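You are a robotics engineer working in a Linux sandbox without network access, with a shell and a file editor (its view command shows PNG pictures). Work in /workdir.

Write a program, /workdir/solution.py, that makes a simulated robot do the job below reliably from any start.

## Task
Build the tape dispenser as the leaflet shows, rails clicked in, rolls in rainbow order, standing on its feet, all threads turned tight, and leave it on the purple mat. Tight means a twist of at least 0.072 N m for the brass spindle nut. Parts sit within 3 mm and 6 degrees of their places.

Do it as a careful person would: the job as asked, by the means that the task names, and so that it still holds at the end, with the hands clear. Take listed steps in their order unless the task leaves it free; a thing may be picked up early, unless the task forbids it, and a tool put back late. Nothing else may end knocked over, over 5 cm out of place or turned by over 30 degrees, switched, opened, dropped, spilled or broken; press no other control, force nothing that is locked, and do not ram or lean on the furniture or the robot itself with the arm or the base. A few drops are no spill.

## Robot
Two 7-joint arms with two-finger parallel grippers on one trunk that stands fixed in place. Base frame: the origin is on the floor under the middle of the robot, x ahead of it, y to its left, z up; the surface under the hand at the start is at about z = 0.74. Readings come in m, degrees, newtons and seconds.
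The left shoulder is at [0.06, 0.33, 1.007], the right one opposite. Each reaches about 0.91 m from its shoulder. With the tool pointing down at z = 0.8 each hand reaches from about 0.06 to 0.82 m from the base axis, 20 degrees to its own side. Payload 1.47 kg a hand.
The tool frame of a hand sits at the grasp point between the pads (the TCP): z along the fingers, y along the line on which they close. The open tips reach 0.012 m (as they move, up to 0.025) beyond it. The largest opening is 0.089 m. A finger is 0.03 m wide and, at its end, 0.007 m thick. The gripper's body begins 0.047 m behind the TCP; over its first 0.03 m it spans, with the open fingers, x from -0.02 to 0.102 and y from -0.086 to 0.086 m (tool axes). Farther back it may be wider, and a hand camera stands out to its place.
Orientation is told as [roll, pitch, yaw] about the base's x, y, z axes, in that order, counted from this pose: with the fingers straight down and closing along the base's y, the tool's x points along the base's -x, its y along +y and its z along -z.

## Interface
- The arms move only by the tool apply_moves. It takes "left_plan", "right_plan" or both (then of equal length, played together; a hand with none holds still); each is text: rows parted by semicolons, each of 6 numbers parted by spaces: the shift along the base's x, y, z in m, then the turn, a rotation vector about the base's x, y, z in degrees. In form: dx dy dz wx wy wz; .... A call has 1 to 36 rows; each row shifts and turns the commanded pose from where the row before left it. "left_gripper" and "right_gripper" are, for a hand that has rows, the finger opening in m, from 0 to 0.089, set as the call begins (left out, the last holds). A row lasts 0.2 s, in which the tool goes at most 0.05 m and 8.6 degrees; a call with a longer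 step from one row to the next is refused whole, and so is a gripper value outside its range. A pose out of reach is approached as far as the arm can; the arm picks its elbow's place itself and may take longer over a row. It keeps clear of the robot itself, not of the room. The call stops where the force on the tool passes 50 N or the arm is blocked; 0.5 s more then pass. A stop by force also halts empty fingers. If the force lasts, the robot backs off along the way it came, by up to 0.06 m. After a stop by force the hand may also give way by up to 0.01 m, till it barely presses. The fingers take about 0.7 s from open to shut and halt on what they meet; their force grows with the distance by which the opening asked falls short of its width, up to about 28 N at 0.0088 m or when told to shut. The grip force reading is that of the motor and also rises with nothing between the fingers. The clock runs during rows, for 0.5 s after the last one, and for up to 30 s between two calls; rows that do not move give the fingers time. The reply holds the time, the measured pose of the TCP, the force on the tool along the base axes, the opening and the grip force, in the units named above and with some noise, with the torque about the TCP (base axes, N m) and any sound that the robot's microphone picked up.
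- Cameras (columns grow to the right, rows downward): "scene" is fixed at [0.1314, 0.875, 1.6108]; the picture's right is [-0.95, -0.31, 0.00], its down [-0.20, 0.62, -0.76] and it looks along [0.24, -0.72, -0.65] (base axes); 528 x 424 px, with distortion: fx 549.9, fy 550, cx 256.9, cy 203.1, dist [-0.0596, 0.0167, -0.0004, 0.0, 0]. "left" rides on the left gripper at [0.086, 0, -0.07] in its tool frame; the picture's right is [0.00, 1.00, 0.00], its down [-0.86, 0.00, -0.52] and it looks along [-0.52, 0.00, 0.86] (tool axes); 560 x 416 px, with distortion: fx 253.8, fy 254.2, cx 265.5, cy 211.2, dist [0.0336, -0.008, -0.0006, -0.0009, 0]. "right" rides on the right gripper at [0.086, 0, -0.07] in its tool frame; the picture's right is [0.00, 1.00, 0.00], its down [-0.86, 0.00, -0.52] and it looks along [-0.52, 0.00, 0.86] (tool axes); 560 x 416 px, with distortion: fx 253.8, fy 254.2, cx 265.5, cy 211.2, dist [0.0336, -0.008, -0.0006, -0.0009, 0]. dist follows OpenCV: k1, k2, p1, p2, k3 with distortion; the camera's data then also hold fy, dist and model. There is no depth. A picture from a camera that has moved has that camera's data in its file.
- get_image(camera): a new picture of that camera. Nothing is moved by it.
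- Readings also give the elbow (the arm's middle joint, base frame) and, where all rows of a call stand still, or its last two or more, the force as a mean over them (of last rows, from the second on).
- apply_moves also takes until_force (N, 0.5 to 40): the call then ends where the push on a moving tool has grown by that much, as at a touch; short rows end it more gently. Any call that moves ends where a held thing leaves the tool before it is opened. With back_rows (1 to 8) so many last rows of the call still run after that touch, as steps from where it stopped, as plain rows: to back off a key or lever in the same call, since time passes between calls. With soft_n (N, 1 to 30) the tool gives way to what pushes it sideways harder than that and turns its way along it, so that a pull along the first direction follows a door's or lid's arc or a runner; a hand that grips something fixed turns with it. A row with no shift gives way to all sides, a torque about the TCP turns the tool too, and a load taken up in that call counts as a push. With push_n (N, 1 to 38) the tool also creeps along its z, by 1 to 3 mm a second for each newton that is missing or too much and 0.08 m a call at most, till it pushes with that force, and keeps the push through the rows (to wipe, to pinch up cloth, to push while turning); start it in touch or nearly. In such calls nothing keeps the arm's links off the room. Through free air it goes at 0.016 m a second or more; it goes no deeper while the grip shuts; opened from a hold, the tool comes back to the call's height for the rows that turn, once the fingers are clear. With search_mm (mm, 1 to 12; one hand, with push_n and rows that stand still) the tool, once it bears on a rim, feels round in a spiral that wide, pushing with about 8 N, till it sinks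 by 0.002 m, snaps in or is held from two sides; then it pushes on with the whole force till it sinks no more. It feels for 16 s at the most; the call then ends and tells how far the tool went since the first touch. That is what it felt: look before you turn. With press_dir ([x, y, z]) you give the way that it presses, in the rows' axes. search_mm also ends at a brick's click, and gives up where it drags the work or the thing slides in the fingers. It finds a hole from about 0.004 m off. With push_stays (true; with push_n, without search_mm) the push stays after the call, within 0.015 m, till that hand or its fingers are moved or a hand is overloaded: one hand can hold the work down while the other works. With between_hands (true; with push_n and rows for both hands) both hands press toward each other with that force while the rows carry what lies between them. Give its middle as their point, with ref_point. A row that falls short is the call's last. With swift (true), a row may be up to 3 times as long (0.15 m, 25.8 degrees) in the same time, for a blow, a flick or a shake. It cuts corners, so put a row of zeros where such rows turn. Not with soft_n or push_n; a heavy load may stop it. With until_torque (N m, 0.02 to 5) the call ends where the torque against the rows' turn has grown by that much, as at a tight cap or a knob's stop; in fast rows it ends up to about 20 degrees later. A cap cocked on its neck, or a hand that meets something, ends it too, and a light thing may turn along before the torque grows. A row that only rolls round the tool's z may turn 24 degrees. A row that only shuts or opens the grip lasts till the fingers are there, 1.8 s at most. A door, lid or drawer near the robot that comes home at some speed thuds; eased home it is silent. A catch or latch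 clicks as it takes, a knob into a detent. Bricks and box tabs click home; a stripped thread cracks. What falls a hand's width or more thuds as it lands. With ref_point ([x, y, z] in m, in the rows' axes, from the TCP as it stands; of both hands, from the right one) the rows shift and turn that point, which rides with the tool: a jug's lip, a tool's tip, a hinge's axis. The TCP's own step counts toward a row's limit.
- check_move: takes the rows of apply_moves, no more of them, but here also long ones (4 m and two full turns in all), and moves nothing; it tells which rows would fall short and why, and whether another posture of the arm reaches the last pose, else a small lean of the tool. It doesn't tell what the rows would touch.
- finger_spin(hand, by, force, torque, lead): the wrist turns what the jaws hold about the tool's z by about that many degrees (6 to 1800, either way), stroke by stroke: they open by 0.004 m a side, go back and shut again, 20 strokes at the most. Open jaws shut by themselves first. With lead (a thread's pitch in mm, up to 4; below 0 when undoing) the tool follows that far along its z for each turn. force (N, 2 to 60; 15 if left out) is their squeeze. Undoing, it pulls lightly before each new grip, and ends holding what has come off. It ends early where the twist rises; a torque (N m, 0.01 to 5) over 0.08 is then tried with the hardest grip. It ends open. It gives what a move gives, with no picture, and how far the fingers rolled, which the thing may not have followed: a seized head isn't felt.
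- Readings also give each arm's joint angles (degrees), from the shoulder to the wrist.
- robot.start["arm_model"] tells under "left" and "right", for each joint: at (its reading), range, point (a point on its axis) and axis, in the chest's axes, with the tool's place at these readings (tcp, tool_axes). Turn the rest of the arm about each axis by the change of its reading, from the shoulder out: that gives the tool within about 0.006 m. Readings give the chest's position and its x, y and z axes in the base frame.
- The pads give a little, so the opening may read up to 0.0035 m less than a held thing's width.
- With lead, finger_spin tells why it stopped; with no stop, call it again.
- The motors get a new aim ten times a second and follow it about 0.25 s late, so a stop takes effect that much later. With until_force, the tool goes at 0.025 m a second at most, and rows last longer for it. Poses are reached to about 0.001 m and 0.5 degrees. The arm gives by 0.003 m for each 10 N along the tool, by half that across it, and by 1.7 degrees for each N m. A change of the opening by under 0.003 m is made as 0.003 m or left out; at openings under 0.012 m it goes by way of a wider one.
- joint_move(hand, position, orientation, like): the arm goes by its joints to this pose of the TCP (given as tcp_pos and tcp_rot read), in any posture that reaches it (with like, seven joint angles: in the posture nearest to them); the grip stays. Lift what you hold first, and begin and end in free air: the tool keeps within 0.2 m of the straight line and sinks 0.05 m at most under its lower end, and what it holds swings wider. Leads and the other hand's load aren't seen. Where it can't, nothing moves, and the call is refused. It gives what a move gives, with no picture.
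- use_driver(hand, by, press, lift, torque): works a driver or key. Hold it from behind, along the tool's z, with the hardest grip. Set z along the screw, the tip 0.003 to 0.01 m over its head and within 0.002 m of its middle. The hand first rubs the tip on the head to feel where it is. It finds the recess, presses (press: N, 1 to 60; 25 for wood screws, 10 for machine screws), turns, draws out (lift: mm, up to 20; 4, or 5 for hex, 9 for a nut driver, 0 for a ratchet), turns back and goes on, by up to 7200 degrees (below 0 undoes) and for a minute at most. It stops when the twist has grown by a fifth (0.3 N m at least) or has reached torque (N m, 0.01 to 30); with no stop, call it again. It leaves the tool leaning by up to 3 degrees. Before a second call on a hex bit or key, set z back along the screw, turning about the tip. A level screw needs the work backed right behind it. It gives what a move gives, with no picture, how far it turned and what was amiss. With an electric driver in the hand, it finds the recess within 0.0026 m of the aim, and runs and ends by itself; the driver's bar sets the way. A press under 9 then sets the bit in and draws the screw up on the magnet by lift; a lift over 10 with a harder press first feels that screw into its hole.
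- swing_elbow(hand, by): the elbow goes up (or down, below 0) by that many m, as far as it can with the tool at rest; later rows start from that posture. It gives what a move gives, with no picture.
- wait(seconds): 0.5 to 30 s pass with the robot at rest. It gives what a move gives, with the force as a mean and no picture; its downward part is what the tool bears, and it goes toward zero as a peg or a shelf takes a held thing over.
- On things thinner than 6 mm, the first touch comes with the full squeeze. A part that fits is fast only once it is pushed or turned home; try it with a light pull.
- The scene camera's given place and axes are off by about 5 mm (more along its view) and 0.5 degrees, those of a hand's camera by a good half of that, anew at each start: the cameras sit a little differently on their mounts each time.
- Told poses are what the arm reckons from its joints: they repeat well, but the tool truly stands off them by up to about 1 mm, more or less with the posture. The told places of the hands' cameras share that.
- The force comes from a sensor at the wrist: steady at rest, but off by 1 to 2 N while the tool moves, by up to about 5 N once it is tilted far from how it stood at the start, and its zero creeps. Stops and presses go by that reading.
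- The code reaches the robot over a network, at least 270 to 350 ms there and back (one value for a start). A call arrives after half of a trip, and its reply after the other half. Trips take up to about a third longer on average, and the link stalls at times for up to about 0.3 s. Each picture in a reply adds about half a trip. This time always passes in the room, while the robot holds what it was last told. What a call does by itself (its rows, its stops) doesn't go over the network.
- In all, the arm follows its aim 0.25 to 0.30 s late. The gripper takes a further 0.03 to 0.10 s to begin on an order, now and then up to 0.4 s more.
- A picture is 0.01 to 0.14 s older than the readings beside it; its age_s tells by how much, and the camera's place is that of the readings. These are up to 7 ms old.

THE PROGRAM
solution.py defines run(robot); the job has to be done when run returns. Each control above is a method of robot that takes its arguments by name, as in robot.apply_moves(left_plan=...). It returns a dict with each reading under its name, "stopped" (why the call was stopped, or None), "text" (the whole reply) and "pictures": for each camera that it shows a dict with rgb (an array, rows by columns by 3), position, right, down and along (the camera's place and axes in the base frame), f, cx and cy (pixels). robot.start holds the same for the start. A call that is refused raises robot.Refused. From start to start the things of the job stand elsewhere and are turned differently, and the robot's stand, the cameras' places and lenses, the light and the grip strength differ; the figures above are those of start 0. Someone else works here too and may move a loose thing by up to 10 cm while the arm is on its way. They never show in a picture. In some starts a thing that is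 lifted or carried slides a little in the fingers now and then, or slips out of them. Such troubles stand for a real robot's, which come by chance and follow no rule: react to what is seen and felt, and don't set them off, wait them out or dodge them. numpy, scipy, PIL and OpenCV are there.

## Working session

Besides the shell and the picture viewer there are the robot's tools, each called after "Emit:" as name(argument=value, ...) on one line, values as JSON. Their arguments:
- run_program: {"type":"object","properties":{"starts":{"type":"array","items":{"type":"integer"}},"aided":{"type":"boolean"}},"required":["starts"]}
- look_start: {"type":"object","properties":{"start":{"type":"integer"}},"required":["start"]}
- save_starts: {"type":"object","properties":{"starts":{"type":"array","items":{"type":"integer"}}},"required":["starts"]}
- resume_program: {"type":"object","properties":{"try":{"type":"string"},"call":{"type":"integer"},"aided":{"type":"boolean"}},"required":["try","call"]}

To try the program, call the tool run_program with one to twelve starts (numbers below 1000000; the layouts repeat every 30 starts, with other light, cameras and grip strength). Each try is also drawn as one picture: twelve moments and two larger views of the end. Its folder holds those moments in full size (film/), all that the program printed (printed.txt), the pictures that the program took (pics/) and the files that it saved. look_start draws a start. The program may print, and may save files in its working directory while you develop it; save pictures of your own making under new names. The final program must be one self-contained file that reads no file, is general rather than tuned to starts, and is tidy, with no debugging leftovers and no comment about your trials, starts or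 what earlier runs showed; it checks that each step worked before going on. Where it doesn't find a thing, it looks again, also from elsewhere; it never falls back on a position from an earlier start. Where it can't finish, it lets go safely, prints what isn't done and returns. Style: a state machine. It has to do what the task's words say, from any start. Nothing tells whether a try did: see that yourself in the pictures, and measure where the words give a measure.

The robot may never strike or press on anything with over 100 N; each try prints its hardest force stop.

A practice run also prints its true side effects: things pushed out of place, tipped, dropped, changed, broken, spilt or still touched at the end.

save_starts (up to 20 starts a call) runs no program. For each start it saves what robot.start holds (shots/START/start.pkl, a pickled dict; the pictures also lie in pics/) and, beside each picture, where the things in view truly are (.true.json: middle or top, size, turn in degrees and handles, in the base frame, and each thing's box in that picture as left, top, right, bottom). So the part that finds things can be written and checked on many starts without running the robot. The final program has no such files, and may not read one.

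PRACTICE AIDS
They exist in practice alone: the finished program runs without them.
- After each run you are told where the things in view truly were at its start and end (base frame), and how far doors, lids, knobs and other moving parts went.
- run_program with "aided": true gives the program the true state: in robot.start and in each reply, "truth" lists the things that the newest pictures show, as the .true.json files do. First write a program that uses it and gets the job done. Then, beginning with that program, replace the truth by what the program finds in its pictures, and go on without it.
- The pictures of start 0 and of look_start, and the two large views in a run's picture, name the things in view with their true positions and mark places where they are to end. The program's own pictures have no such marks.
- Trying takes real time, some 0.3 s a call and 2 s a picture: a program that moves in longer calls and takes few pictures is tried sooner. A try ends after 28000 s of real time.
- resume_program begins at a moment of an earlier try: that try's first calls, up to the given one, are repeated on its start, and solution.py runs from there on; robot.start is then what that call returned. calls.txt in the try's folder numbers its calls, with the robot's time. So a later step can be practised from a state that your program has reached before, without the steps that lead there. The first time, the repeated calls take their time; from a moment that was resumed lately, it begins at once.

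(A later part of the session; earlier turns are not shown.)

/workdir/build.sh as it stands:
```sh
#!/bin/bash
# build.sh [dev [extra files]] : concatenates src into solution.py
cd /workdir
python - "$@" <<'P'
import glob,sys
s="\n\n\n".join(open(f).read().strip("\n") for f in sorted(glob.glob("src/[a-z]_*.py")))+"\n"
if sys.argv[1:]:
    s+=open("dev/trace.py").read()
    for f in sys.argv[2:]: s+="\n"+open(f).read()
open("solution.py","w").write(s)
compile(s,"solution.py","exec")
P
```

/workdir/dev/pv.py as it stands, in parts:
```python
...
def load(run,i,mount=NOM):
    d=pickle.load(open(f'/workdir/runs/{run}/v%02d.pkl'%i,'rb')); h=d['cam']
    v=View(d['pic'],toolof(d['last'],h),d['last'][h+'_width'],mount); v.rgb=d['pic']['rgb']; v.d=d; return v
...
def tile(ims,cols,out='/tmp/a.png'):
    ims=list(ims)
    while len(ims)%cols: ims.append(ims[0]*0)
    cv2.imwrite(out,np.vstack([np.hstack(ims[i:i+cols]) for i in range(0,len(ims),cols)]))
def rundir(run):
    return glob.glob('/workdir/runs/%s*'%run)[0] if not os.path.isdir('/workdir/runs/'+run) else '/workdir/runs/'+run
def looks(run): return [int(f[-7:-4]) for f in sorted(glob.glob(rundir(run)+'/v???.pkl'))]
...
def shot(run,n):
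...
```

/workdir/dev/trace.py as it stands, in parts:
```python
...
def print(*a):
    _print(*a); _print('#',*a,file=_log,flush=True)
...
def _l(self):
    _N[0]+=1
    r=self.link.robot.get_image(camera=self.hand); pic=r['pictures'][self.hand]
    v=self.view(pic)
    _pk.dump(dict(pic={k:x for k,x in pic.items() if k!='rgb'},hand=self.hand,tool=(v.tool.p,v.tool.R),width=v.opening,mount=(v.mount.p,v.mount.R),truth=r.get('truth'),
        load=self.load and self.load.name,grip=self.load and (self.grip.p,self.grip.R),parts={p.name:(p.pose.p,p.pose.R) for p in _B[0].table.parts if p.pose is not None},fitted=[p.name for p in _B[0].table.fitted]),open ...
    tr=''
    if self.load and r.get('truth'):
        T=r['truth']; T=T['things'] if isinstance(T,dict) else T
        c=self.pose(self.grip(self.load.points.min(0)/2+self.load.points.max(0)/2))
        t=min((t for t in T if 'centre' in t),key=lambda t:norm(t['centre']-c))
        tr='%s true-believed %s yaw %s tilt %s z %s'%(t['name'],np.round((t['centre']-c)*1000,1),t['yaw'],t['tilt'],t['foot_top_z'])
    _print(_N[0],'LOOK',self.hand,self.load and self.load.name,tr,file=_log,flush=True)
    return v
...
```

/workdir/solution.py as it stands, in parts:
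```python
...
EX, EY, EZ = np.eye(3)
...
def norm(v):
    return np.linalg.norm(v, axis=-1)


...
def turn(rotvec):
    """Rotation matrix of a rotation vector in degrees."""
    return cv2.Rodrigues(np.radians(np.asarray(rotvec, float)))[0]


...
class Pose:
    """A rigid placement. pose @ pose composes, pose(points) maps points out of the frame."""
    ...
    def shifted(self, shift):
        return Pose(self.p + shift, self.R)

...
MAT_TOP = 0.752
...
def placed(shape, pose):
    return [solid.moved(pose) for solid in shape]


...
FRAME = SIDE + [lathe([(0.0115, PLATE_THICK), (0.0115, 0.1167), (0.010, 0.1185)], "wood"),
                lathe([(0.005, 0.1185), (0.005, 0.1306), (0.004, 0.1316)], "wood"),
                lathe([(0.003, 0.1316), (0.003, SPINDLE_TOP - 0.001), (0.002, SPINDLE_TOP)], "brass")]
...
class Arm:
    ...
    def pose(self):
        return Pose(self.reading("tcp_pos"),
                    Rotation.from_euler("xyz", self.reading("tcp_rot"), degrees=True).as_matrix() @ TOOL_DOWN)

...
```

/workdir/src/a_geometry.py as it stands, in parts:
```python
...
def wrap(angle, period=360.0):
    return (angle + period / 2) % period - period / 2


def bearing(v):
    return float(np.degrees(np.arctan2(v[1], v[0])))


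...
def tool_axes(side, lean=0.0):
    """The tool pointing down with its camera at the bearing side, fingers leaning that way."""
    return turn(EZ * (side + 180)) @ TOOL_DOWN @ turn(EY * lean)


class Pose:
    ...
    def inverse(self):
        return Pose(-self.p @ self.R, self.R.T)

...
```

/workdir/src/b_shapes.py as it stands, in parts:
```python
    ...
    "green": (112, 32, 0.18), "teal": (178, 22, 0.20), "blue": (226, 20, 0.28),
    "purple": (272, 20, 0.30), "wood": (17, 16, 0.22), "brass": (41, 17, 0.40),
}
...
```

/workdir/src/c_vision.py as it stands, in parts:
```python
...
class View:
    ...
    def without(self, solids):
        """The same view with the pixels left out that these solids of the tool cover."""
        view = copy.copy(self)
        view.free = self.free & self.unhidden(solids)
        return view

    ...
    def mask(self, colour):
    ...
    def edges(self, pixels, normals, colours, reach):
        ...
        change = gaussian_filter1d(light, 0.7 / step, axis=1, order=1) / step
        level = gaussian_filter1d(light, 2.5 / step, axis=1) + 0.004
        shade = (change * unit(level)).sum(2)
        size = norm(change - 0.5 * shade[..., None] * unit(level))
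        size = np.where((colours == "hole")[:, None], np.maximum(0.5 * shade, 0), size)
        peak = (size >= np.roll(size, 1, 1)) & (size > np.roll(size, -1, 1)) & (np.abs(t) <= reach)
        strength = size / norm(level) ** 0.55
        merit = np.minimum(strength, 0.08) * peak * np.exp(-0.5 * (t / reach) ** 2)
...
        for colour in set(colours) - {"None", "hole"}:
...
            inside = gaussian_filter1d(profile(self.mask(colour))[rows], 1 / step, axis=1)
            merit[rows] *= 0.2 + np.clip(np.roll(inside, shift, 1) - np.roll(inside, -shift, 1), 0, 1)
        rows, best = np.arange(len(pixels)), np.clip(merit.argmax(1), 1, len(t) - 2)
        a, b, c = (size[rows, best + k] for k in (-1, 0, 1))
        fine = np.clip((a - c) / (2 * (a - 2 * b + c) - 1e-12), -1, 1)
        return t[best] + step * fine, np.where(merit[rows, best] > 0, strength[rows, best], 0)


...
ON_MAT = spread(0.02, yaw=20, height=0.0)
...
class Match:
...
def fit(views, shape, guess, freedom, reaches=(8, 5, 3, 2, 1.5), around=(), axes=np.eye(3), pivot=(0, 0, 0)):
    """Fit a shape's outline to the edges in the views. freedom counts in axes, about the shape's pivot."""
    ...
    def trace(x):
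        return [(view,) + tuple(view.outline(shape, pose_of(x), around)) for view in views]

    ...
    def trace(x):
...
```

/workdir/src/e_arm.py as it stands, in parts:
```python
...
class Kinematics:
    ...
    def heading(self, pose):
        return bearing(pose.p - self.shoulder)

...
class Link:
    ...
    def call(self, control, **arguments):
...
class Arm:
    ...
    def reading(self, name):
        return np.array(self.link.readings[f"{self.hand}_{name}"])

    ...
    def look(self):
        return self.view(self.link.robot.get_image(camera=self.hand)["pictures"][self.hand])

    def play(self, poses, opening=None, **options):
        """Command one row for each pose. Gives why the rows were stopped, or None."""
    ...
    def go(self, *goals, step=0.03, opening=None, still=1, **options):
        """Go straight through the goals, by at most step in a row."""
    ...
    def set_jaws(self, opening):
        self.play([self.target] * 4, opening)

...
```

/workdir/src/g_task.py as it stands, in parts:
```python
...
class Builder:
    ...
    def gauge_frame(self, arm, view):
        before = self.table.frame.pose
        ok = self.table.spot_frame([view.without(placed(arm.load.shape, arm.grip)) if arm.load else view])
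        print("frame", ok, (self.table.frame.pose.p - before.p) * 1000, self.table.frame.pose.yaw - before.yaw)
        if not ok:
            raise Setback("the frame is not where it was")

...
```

View /tmp/a.png

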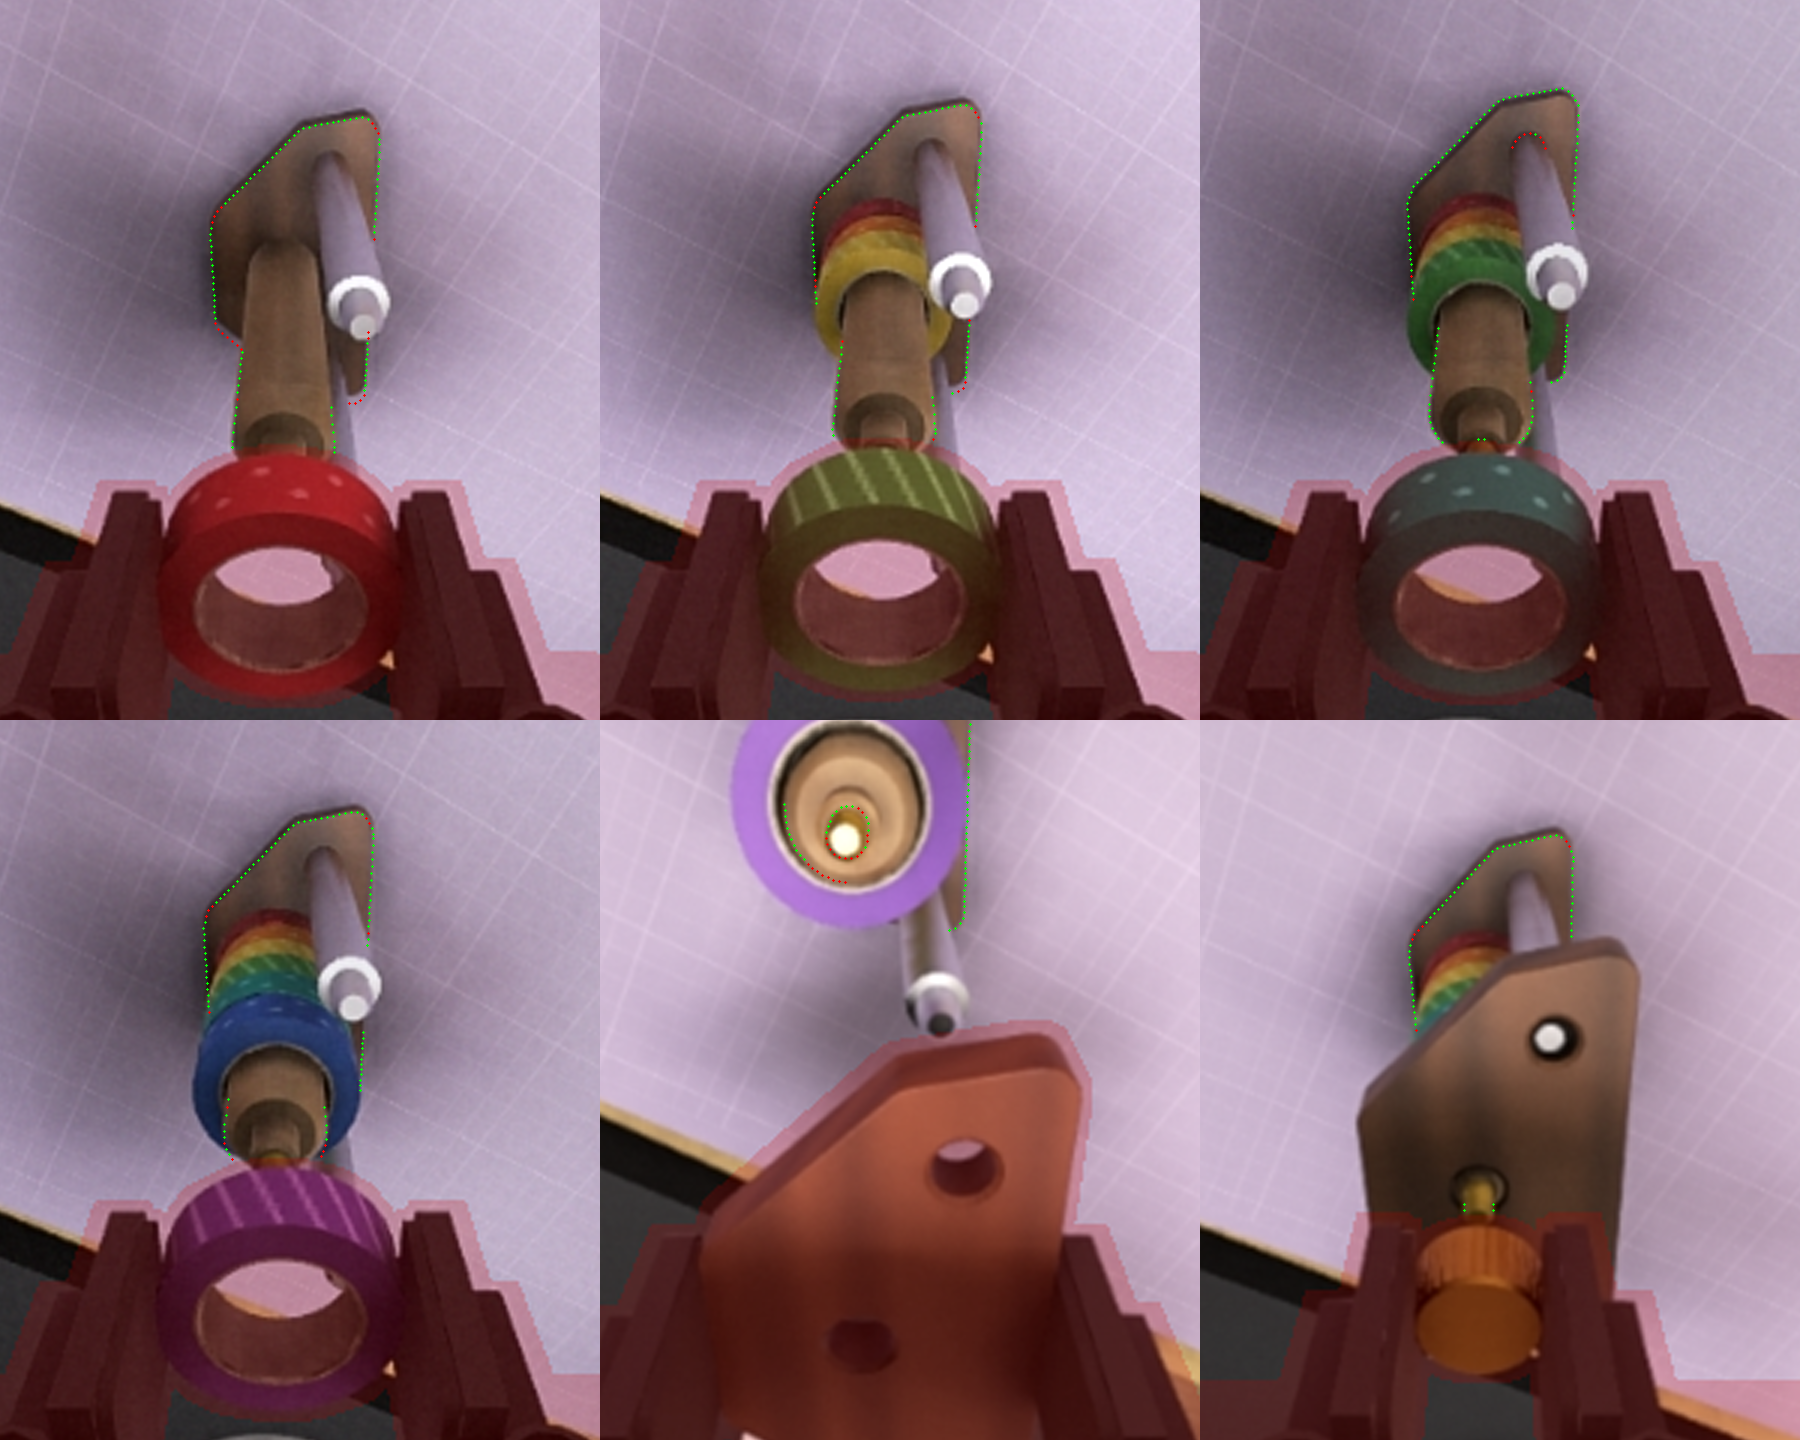

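```bash
cd /workdir
cat > /tmp/t9.py <<'E'
exec(open('/workdir/dev/pv.py').read())
v=shot('009',73)
np.set_printoptions(linewidth=200,precision=2)
for y in range(104,116): print(y,v.rgb[y,280],v.hue[y,280].round(),v.saturation[y,280].round(2),v.value[y,280].round(2),v.mask('wood')[y,280],v.mask('mat')[y,280])
E
python /tmp/t9.py
python - <<'E'
s=open('/workdir/src/c_vision.py').read()
s=s.replace('''        for colour in set(colours) - {"None", "hole"}:
            rows, shift = colours == colour, int(2.5 / step)
''','''        merit[np.isin(colours, ("wood", "dark"))[:, None] & (change[..., 2] < 0.15 * norm(change))] *= 0.1
        for colour in set(colours) - {"None", "hole"}:
            rows, shift = colours == colour, int((3.5 if colour == "wood" else 2.5) / step)
''')
open('/workdir/src/c_vision.py','w').write(s)
E
cat > /tmp/t10.py <<'E'
exec(open('/workdir/dev/pv.py').read())
rng=np.random.default_rng(0)
for n in looks('009'):
    v=shot('009',n)
    if n<60 or norm((v.tool.p-v.poses['frame'].p)[:2])>0.08: continue
    w=v.without(placed(v.load.shape,v.grip)) if v.load else v
    out=[]
    for k in range(4):
        g=Pose((0.3516,-0.1712,MAT_TOP),turn(EZ*30.6)).shifted(rng.normal(0,0.002,3)*(1,1,0))
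        m=fit([w],FRAME,g,ON_MAT,around=v.around); out.append('%5.1f %5.1f %4.1f (%2d,%d)'%(*((m.pose.p[:2]-(0.3516,-0.1712))*1000),m.pose.yaw,m.support*100,m.count))
    print(n,v.d['hand'][0],' | '.join(out),v.load and v.load.name)
E
python /tmp/t10.py
```

```text
104 [137 120 144] 277.0 0.19 0.63 0.0 1.0
105 [137 121 143] 278.0 0.18 0.62 0.0 1.0
106 [136 120 140] 281.0 0.17 0.6 0.0 1.0
107 [136 120 135] 290.0 0.16 0.53 0.0 1.0
108 [80 65 76] 311.0 0.17 0.39 0.0 1.0
109 [69 53 57] 339.0 0.21 0.33 0.0 0.0
110 [88 69 65] 0.0 0.22 0.38 0.0 0.0
111 [118  95  88] 8.0 0.24 0.46 1.0 0.0
112 [119  95  86] 11.0 0.25 0.5 1.0 0.0
113 [117  92  84] 12.0 0.26 0.5 1.0 0.0
114 [118  95  85] 13.0 0.26 0.49 1.0 0.0
115 [113  92  82] 14.0 0.25 0.48 1.0 0.0
63 l  -1.0  -0.8 30.5 (79,169) |  -1.0  -0.8 30.5 (79,169) |  -1.0  -0.8 30.5 (79,169) |  -1.0  -0.8 30.5 (79,169) None
65 l   1.7   1.0 30.4 (78,170) |   1.7   1.0 30.4 (78,170) |   1.7   1.0 30.4 (78,170) |   1.7   1.0 30.4 (78,170) None
73 l   0.5  -0.0 30.5 (97,115) |   0.5  -0.0 30.5 (97,115) |   0.5  -0.0 30.5 (97,115) |   0.5  -0.0 30.5 (97,115) red roll
79 l   0.2  -0.1 30.8 (89,168) |   0.2  -0.1 30.8 (89,168) |   0.2  -0.1 30.8 (89,168) |   0.2  -0.1 30.8 (89,168) None
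87 l   0.0   0.0 30.6 (87,135) |   0.0   0.0 30.6 (87,135) |   0.0   0.0 30.6 (87,135) |   0.0   0.0 30.6 (87,135) orange roll
92 l   0.2   0.0 30.7 (91,153) |   0.2   0.0 30.7 (91,153) |   0.2   0.0 30.7 (91,153) |   0.1   0.0 30.7 (91,153) None
100 l  -0.2  -0.2 30.6 (98,115) |  -0.2  -0.2 30.6 (98,115) |  -0.2  -0.1 30.6 (98,115) |  -0.2  -0.2 30.6 (98,115) yellow roll
107 l  -0.1  -0.1 30.8 (94,147) |  -0.1  -0.1 30.8 (94,147) |  -0.1  -0.1 30.8 (94,147) |  -0.1  -0.1 30.8 (94,147) None
115 l   0.0   0.0 30.7 (97,110) |   0.0   0.0 30.7 (97,110) |   0.0   0.0 30.7 (97,110) |   0.0   0.0 30.7 (97,110) green roll
120 l   0.0  -0.2 30.7 (87,158) |   0.0  -0.2 30.7 (87,158) |   0.0  -0.2 30.7 (87,158) |   0.0  -0.2 30.7 (87,158) None
128 l   0.2   0.2 30.7 (88,125) |   0.1   0.2 30.7 (88,125) |   0.1   0.2 30.7 (88,125) |   0.1   0.2 30.7 (88,125) teal roll
133 l   0.3   0.0 30.8 (95,145) |   0.3   0.0 30.8 (95,145) |   0.3   0.0 30.8 (95,145) |   0.3   0.0 30.8 (95,145) None
141 l   0.2  -0.1 30.6 (96,107) |   0.2  -0.1 30.6 (96,107) |   0.2  -0.1 30.6 (96,107) |   0.2  -0.1 30.6 (96,107) blue roll
146 l  -0.0   0.2 30.7 (87,147) |  -0.0   0.2 30.7 (87,147) |  -0.0   0.2 30.7 (87,147) |  -0.0   0.2 30.7 (87,147) None
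154 l  -0.1  -0.1 30.5 (85,121) |  -0.1  -0.1 30.5 (85,121) |  -0.1  -0.1 30.5 (85,121) |  -0.1  -0.1 30.5 (85,121) purple roll
161 l   0.2  -0.2 30.7 (75,141) |   0.2  -0.2 30.7 (75,141) |   0.2  -0.2 30.7 (75,141) |   0.2  -0.2 30.7 (75,141) None
170 r   0.3  -0.3 31.1 (78,132) |   0.3  -0.3 31.1 (78,132) |   0.3  -0.3 31.1 (78,132) |   0.3  -0.3 31.1 (78,132) end plate
173 r  -0.5  -0.2 31.0 (96,78) |  -0.5  -0.2 31.0 (96,78) |  -0.5  -0.2 31.0 (96,78) |  -0.5  -0.2 31.0 (96,78) end plate
178 r  -0.1  -0.2 30.6 (94,76) |  -0.1  -0.2 30.6 (94,76) |  -0.1  -0.2 30.6 (94,76) |  -0.1  -0.2 30.6 (94,76) None
186 r  -0.1   0.0 30.8 (98,75) |  -0.1   0.0 30.8 (98,75) |  -0.1   0.0 30.8 (98,75) |  -0.1   0.0 30.8 (98,75) nut
189 r  -1.4  -0.6 30.0 (91,81) |  -1.4  -0.6 29.9 (91,81) |  -1.4  -0.6 29.9 (91,81) |  -1.4  -0.6 29.9 (91,81) nut
```

```bash
cd /workdir && sed -i 's/"wood": (17, 16, 0.22)/"wood": (14, 19, 0.17)/' src/b_shapes.py && sed -i "s/fitted=\[p.name for p in _B\[0\].table.fitted\])/fitted=[p.name for p in _B[0].table.fitted],mat=_B[0].table.mat)/" dev/trace.py && cat > dev/mkstate.py <<'E'
# mkstate.py RUN N [shots index]: writes dev/_state.py with restore(robot) for resume_program at call N
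exec(open('/workdir/dev/pv.py').read())
run,n=sys.argv[1],int(sys.argv[2]); R=rundir(run)
ds=[pickle.load(open(R+'/v%03d.pkl'%k,'rb')) for k in looks(run) if k<=n]
d=ds[-1]; L=lambda p:(np.round(p[0],6).tolist(),np.round(p[1],8).tolist())
st=dict(mounts={x['hand']:L(x['mount']) for x in ds},parts={k:L(p) for k,p in d['parts'].items()},fitted=d['fitted'],hand=d['hand'],load=d['load'],grip=d['load'] and L(d['grip']),
  mat=np.round(d['mat'],4).tolist() if 'mat' in d else [[.22,-.578],[.58,-.565],[.552,.224],[.192,.212]])
model=pickle.load(open('/workdir/shots/%d/start.pkl'%(int(R.split('start')[-1].split('_')[0])%30),'rb'))['arm_model']
open('/workdir/dev/_state.py','w').write('''
_ST=%r
_MODEL=%r
def restore(robot):
    robot.start['arm_model']=_MODEL
    _N[0]=%d
    b=Builder(robot); t=b.table; t.mat=np.array(_ST['mat'],np.float32)
    for p in t.parts:
        if p.name in _ST['parts']: p.pose=Pose(*_ST['parts'][p.name])
    for p in t.parts:
        if p.name in _ST['fitted']: p.seat=t.frame.pose.inverse()@p.pose
    for a in b.arms:
        if a.hand in _ST['mounts']: a.mount=Pose(*_ST['mounts'][a.hand])
        if a.hand==_ST['hand'] and _ST['load']:
            a.load=[p for p in t.parts if p.name==_ST['load']][0]; a.grip=Pose(*_ST['grip'])
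    return b
'''%(st,model,n))
E
python dev/mkstate.py 009 188; tail -8 runs/009_start0/trace.txt | cut -c1-220; tail -3 runs/009_start0/calls.txt
cat > dev/e6.py <<'E'
def run(robot):
    b=restore(robot); arm=b.right; frame=b.table.frame
    arm.target=arm.pose
    def rep(tag):
        L=b.link.readings
        print(tag,arm.pose.p,L['right_tcp_rot'],L['right_wrist_force'],L['right_torque'],arm.width,[l[:330] for l in L['text'].split('\n') if not l.startswith(('left','right_','chest','time','right joints'))])
        arm.target=arm.pose
    b.link.call('finger_spin',hand='right',by=360,force=15,lead=1.0); rep('spin'); arm.look()
    b.link.call('finger_spin',hand='right',by=360,force=15,lead=1.0); rep('spin'); arm.look()
    for k in range(3):
        b.link.call('finger_spin',hand='right',by=720,force=15,lead=1.0,torque=0.05); rep('spin'); arm.look()
E
./build.sh dev dev/_state.py dev/e6.py
```

```text
185 t355 apply r 19 {} [0.3522, -0.1714, 0.9387] [-0.2, -0.1, -151.7] F [0.0, -0.2, -0.4] T [0.01, -0.02, 0.0] w 0.0216 27.9 q [34, -25, -5, 146, -2, 59, 2]  
186 LOOK right nut brass spindle nut true-believed [ 0.8  0.3 -0.2] yaw 92.0 tilt 0 z [0.91, 0.924]
# gauge nut [-0.3095 -0.0417  0.1671] [0.0035 1.0366 0.    ] 1.0 38
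# frame True [-2.7095 -0.9648  0.    ] -0.5649780046317829
187 t357 apply r 2 {} [0.3495, -0.173, 0.9246] [-0.2, -0.1, -151.7] F [-0.3, 0.1, -0.3] T [-0.03, -0.06, 0.01] w 0.0216 27.7 q [34, -25, -5, 148, -2, 57, 2]  
188 t360 apply r 15 {'until_force': 3} [0.3497, -0.1724, 0.9179] [-0.2, -0.1, -151.7] F [0.0, 0.3, 0.3] T [0.0, -0.05, 0.0] w 0.0216 28.8 q [34, -24, -5, 149, -2, 55, 2] stopped in row 9 (right hand): the force on the to
# nut down True 0.13723367694884303 
189 LOOK right nut brass spindle nut true-believed [1.5 0.4 0.8] yaw 94.0 tilt 0 z [0.89, 0.904]
187 357.0 s apply_moves
188 359.7 s apply_moves
189 360.0 s get_image
```

Emit:
resume_program(try="009_start0", call=188, aided=true)

```text
start 0: the program ran to its end; ended at 474 s after 10 calls; force stops 0; side effects: none; picture: runs/010_start0/film.png
truly, at the start (base frame, m): purple mat top [0.386, -0.177, 0.752], turned -88.0 degrees; dispenser frame middle [0.432, -0.179, 0.822], turned -88.0 degrees; red washi roll middle [0.386, -0.042, 0.759], turned 92.0 degrees; orange washi roll middle [0.465, 0.101, 0.759], turned 92.0 degrees; yellow washi roll middle [0.38, 0.098, 0.759], turned 92.0 degrees; green washi roll middle [0.471, -0.039, 0.759], turned 92.0 degrees; teal washi roll middle [0.468, 0.031, 0.759], turned 92.0 degrees; blue washi roll middle [0.377, 0.167, 0.759], turned 92.0 degrees; purple washi roll middle [0.462, 0.171, 0.759], turned 92.0 degrees; end plate middle [0.389, -0.36, 0.758], turned -88.0 degrees; tape rail middle [0.511, -0.395, 0.819], turned 92.0 degrees; tape rail middle [0.513, -0.45, 0.819], turned 92.0 degrees; brass spindle nut middle [0.404, -0.477, 0.759], turned 92.0 degrees; black washi roll middle [0.383, 0.028, 0.759], turned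 92.0 degrees; purple project board middle [0.386, -0.177, 0.764], turned -88.0 degrees; dispenser leaflet middle [0.761, -0.065, 0.873], turned -102.0 degrees
truly, at the end (base frame, m): purple mat top [0.387, -0.177, 0.752], turned -88.0 degrees; dispenser frame middle [0.35, -0.135, 0.822], turned -55.0 degrees; red washi roll middle [0.349, -0.131, 0.771], turned 98.0 degrees; orange washi roll middle [0.348, -0.133, 0.786], turned 78.0 degrees; yellow washi roll middle [0.347, -0.133, 0.801], turned 78.0 degrees; green washi roll middle [0.349, -0.133, 0.816], turned 63.0 degrees; teal washi roll middle [0.349, -0.133, 0.831], turned 99.0 degrees; blue washi roll middle [0.348, -0.132, 0.846], turned 83.0 degrees; purple washi roll middle [0.348, -0.132, 0.861], turned 74.0 degrees; end plate middle [0.35, -0.135, 0.878], turned -56.0 degrees; tape rail middle [0.384, -0.125, 0.819], turned 121.0 degrees; tape rail middle [0.33, -0.163, 0.819], turned -11.0 degrees; brass spindle nut middle [0.348, -0.132, 0.894], turned 155.0 degrees; purple project board middle [0.387, -0.177, 0.764], turned -88.0 degrees; black washi roll middle [0.383, 0.028, 0.759], turned 92.0 degrees; dispenser leaflet middle [0.761, -0.065, 0.873], turned -102.0 degrees
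spin [ 0.3491 -0.1714  0.9169] [0.2, -0.2, 28.2] [0.1, -0.4, -0.3] [0.04, 0.01, 0.0] 0.0324 ['fingers rolled: 360.0', 'strokes: 3']
spin [ 0.3476 -0.171   0.9163] [0.1, -0.1, 27.9] [-0.2, -0.3, -0.1] [0.04, -0.04, 0.01] 0.0324 ['fingers rolled: 360.0', 'strokes: 3']
spin [ 0.346  -0.1696  0.9152] [0.1, -0.2, 27.8] [-0.2, 0.1, -0.1] [-0.03, -0.04, 0.0] 0.0329 ['fingers rolled: 720.0', 'strokes: 5']
spin [ 0.3461 -0.1697  0.912 ] [-0.2, 0.0, 177.5] [0.1, -0.3, 0.2] [0.04, 0.01, 0.0] 0.0 ['fingers rolled: 30.0', 'strokes: 1', 'stopped: the grip shut on nothing']
spin [ 0.3461 -0.1697  0.912 ] [-0.2, 0.0, 177.5] [0.1, -0.1, 0.2] [0.01, 0.0, 0.01] 0.0 ['fingers rolled: 0.0', 'strokes: 0', 'stopped: the jaws are shut, and hold nothing']
```

```bash
cd /workdir && cut -c1-400 runs/010_start0/trace.txt; cat > /tmp/t11.py <<'E'
exec(open('/workdir/dev/pv.py').read())
ims=[]
for n in looks('010'):
    v=shot('010',n); T=v.d['truth']
    print(n,[(t['name'][:9],t['centre'],t['yaw'],t['tilt'],t['foot_top_z']) for t in T if t['name'] in('brass spindle nut','end plate')])
    ims.append(cv2.resize(v.rgb[60:360,130:430,::-1],None,fx=1.6,fy=1.6))
tile(ims,3)
E
python /tmp/t11.py
```

```text
189 t379 finge r 1 {'by': 360, 'force': 15, 'lead': 1.0} [0.3491, -0.1714, 0.9169] [0.2, -0.2, 28.2] F [0.1, -0.4, -0.3] T [0.04, 0.01, 0.0] w 0.0324 0.0 q [-25, -37, 49, 147, 31, 63, 154]  ['fingers rolled: 360.0', 'strokes: 3']
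# spin [ 0.3491 -0.1714  0.9169] [0.2, -0.2, 28.2] [0.1, -0.4, -0.3] [0.04, 0.01, 0.0] 0.0324 ['fingers rolled: 360.0', 'strokes: 3']
190 LOOK right nut brass spindle nut true-believed [2.  1.3 0.6] yaw 95.0 tilt 0 z [0.889, 0.903]
191 t406 finge r 1 {'by': 360, 'force': 15, 'lead': 1.0} [0.3476, -0.171, 0.9163] [0.1, -0.1, 27.9] F [-0.2, -0.3, -0.1] T [0.04, -0.04, 0.01] w 0.0324 0.1 q [-24, -38, 49, 148, 31, 63, 155]  ['fingers rolled: 360.0', 'strokes: 3']
# spin [ 0.3476 -0.171   0.9163] [0.1, -0.1, 27.9] [-0.2, -0.3, -0.1] [0.04, -0.04, 0.01] 0.0324 ['fingers rolled: 360.0', 'strokes: 3']
192 LOOK right nut brass spindle nut true-believed [4.5 3.  0.2] yaw 98.0 tilt 0 z [0.888, 0.902]
193 t453 finge r 1 {'by': 720, 'force': 15, 'lead': 1.0, 'torque': 0.05} [0.346, -0.1696, 0.9152] [0.1, -0.2, 27.8] F [-0.2, 0.1, -0.1] T [-0.03, -0.04, 0.0] w 0.0329 0.0 q [-24, -38, 50, 148, 32, 63, 155]  ['fingers rolled: 720.0', 'strokes: 5']
# spin [ 0.346  -0.1696  0.9152] [0.1, -0.2, 27.8] [-0.2, 0.1, -0.1] [-0.03, -0.04, 0.0] 0.0329 ['fingers rolled: 720.0', 'strokes: 5']
194 LOOK right nut brass spindle nut true-believed [11.1 11.6  0.3] yaw 128.0 tilt 0 z [0.887, 0.901]
195 t471 finge r 1 {'by': 720, 'force': 15, 'lead': 1.0, 'torque': 0.05} [0.3461, -0.1697, 0.912] [-0.2, 0.0, 177.5] F [0.1, -0.3, 0.2] T [0.04, 0.01, 0.0] w 0.0 22.3 q [2, -27, 27, 150, 14, 56, 20] the grip shut on nothing ['fingers rolled: 30.0', 'strokes: 1', 'stopped: the grip shut on nothing']
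# spin [ 0.3461 -0.1697  0.912 ] [-0.2, 0.0, 177.5] [0.1, -0.3, 0.2] [0.04, 0.01, 0.0] 0.0 ['fingers rolled: 30.0', 'strokes: 1', 'stopped: the grip shut on nothing']
196 LOOK right nut end plate true-believed [  3.8  34.7 -12.5] yaw -56.0 tilt 0 z [0.872, 0.884]
197 t473 finge r 1 {'by': 720, 'force': 15, 'lead': 1.0, 'torque': 0.05} [0.3461, -0.1697, 0.912] [-0.2, 0.0, 177.5] F [0.1, -0.1, 0.2] T [0.01, 0.0, 0.01] w 0.0 22.0 q [2, -27, 27, 150, 14, 56, 20] the jaws are shut, and hold nothing ['fingers rolled: 0.0', 'strokes: 0', 'stopped: the jaws are shut, and hold nothing']
# spin [ 0.3461 -0.1697  0.912 ] [-0.2, 0.0, 177.5] [0.1, -0.1, 0.2] [0.01, 0.0, 0.01] 0.0 ['fingers rolled: 0.0', 'strokes: 0', 'stopped: the jaws are shut, and hold nothing']
198 LOOK right nut end plate true-believed [  3.8  34.7 -12.5] yaw -56.0 tilt 0 z [0.872, 0.884]
190 [('end plate', [0.351, -0.173, 0.878], -94.0, 0, [0.872, 0.884]), ('brass spi', [0.351, -0.17, 0.896], 95.0, 0, [0.889, 0.903])]
192 [('end plate', [0.349, -0.17, 0.878], -146.0, 0, [0.872, 0.884]), ('brass spi', [0.352, -0.168, 0.895], 98.0, 0, [0.888, 0.902])]
194 [('end plate', [0.358, -0.161, 0.878], -98.0, 0, [0.872, 0.884]), ('brass spi', [0.357, -0.158, 0.894], 128.0, 0, [0.887, 0.901])]
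196 [('end plate', [0.35, -0.135, 0.878], -56.0, 0, [0.872, 0.884]), ('brass spi', [0.348, -0.132, 0.894], 155.0, 0, [0.887, 0.901])]
198 [('end plate', [0.35, -0.135, 0.878], -56.0, 0, [0.872, 0.884]), ('brass spi', [0.348, -0.132, 0.894], 155.0, 0, [0.887, 0.901])]
```

View /tmp/a.png

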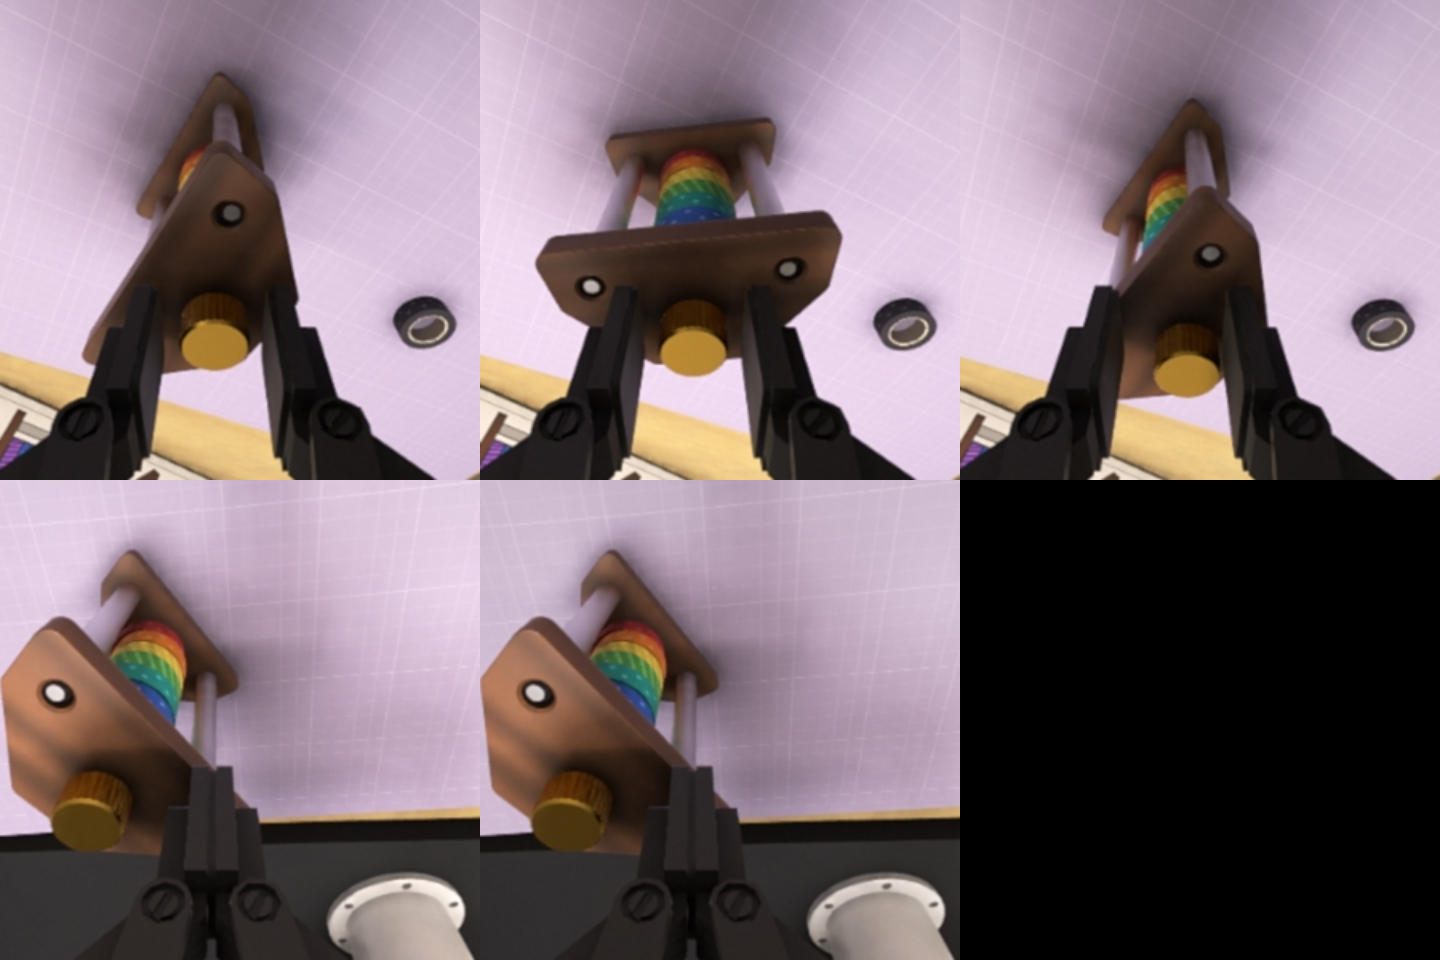

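```bash
cd /workdir
cat > dev/e6.py <<'E'
def run(robot):
    b=restore(robot); arm=b.right; frame=b.table.frame; t=b.table
    head=arm.kinematics.heading(frame.pose)
    z=arm.pose.p[2]
    arm.target=Pose(arm.pose.p,tool_axes(frame.pose.yaw-2.3))
    arm.set_jaws(0.034); arm.load=None; t.nut.pose=None
    def roll(a,b_,step,p=None):
        n=int(np.ceil(abs(b_-a)/step)); return [Pose(arm.target.p,tool_axes(s)) for s in np.linspace(a,b_,n+1)[1:]]
    side=frame.pose.yaw-2.3
    for k in range(10):
        arm.play(roll(side,head+135,23)); side=head+135
        arm.go(arm.target)
        v=arm.look(); b.gauge_frame(arm,v)
        arm.go(Pose((*frame.pose.p[:2],z),tool_axes(side)))
        arm.set_jaws(0.0)
        stopped=arm.play(roll(side,head-135,15),push_n=8,until_torque=0.08)
        side=head+wrap(bearing(arm.pose.R[:,0])-head)
        print('stroke',k,side-head,arm.pose.p,arm.reading('wrist_force'),arm.reading('torque'),(stopped or '')[:200])
        arm.target=Pose(arm.pose.p,tool_axes(side))
        if stopped:
            for j in range(3):
                stopped=arm.play(roll(side,side-20,1.5),push_n=10,until_torque=0.10)
                side=head+wrap(bearing(arm.pose.R[:,0])-head)
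                print('  slow',side-head,arm.pose.p,arm.reading('wrist_force'),arm.reading('torque'),(stopped or '')[:200])
                arm.target=Pose(arm.pose.p,tool_axes(side))
                if stopped: break
        arm.set_jaws(0.034)
        z-=0.00075
        if stopped: break
    arm.look()
E
./build.sh dev dev/_state.py dev/e6.py
```

```text
(no output)
```

Emit:
resume_program(try="009_start0", call=188, aided=true)

```text
start 0: the program ran to its end; ended at 471 s after 52 calls; force stops 0; side effects: none; picture: runs/011_start0/film.png
truly, at the start (base frame, m): purple mat top [0.386, -0.177, 0.752], turned -88.0 degrees; dispenser frame middle [0.432, -0.179, 0.822], turned -88.0 degrees; red washi roll middle [0.386, -0.042, 0.759], turned 92.0 degrees; orange washi roll middle [0.465, 0.101, 0.759], turned 92.0 degrees; yellow washi roll middle [0.38, 0.098, 0.759], turned 92.0 degrees; green washi roll middle [0.471, -0.039, 0.759], turned 92.0 degrees; teal washi roll middle [0.468, 0.031, 0.759], turned 92.0 degrees; blue washi roll middle [0.377, 0.167, 0.759], turned 92.0 degrees; purple washi roll middle [0.462, 0.171, 0.759], turned 92.0 degrees; end plate middle [0.389, -0.36, 0.758], turned -88.0 degrees; tape rail middle [0.511, -0.395, 0.819], turned 92.0 degrees; tape rail middle [0.513, -0.45, 0.819], turned 92.0 degrees; brass spindle nut middle [0.404, -0.477, 0.759], turned 92.0 degrees; black washi roll middle [0.383, 0.028, 0.759], turned 92.0 degrees; purple project board middle [0.386, -0.177, 0.764], turned -88.0 degrees; dispenser leaflet middle [0.761, -0.065, 0.873], turned -102.0 degrees
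truly, at the end (base frame, m): purple mat top [0.387, -0.177, 0.752], turned -88.0 degrees; dispenser frame middle [0.355, -0.174, 0.822], turned -64.0 degrees; red washi roll middle [0.354, -0.17, 0.771], turned 88.0 degrees; end plate middle [0.356, -0.173, 0.878], turned -65.0 degrees; tape rail middle [0.39, -0.17, 0.819], turned 111.0 degrees; brass spindle nut middle [0.354, -0.171, 0.892], turned 112.0 degrees; purple project board middle [0.387, -0.177, 0.764], turned -88.0 degrees; black washi roll middle [0.383, 0.028, 0.759], turned 92.0 degrees; dispenser leaflet middle [0.761, -0.065, 0.873], turned -102.0 degrees
frame True [-1.2552 -0.3633  0.    ] -0.8577984963290319
stroke 0 -135.51562082691296 [ 0.351  -0.1718  0.9171] [-1.5 -0.3  7.6] [0.   0.08 0.01] 
frame True [0.5014 0.28   0.    ] -0.6209960571031559
stroke 1 -135.41562082691297 [ 0.351  -0.1715  0.9126] [-1.4 -1.5  7.7] [-0.02  0.06  0.01] 
frame True [0.4988 0.1017 0.    ] -0.6337637730386056
stroke 2 -134.71562082691295 [ 0.3517 -0.1712  0.9123] [-1.5 -0.6  8.7] [-0.08  0.07  0.  ] 
frame True [ 0.1526 -0.0001  0.    ] -0.44863932093542047
stroke 3 -134.91562082691294 [ 0.3522 -0.1714  0.911 ] [-2.2 -1.6  9.1] [0.01 0.07 0.01] 
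frame True [0.9584 0.0422 0.    ] 0.020919255155046557
stroke 4 -135.31562082691295 [ 0.3523 -0.172   0.9098] [-2.  -1.7  8.6] [0.03 0.04 0.01] 
frame True [-0.2124 -0.3364  0.    ] -0.1462693286656993
stroke 5 -134.81562082691295 [ 0.3526 -0.1716  0.9099] [-1.4 -1.1  8.9] [ 0.01 -0.08  0.02] 
frame True [ 0.6446 -0.0034  0.    ] 0.4704415344314796
stroke 6 -21.815620826912948 [ 0.3535 -0.1721  0.9087] [-0.3  0.   0.6] [ 0.03 -0.01 -0.02] stopped in row 11 (right hand): the torque grew by the amount asked; the commanded pose is now the measured one
  slow -26.315620826912976 [ 0.3538 -0.1707  0.9089] [-0.3 -0.4  1.1] [ 0.02 -0.02  0.  ] stopped in row 5 (right hand): the torque grew by the amount asked; the commanded pose is now the measured one
```

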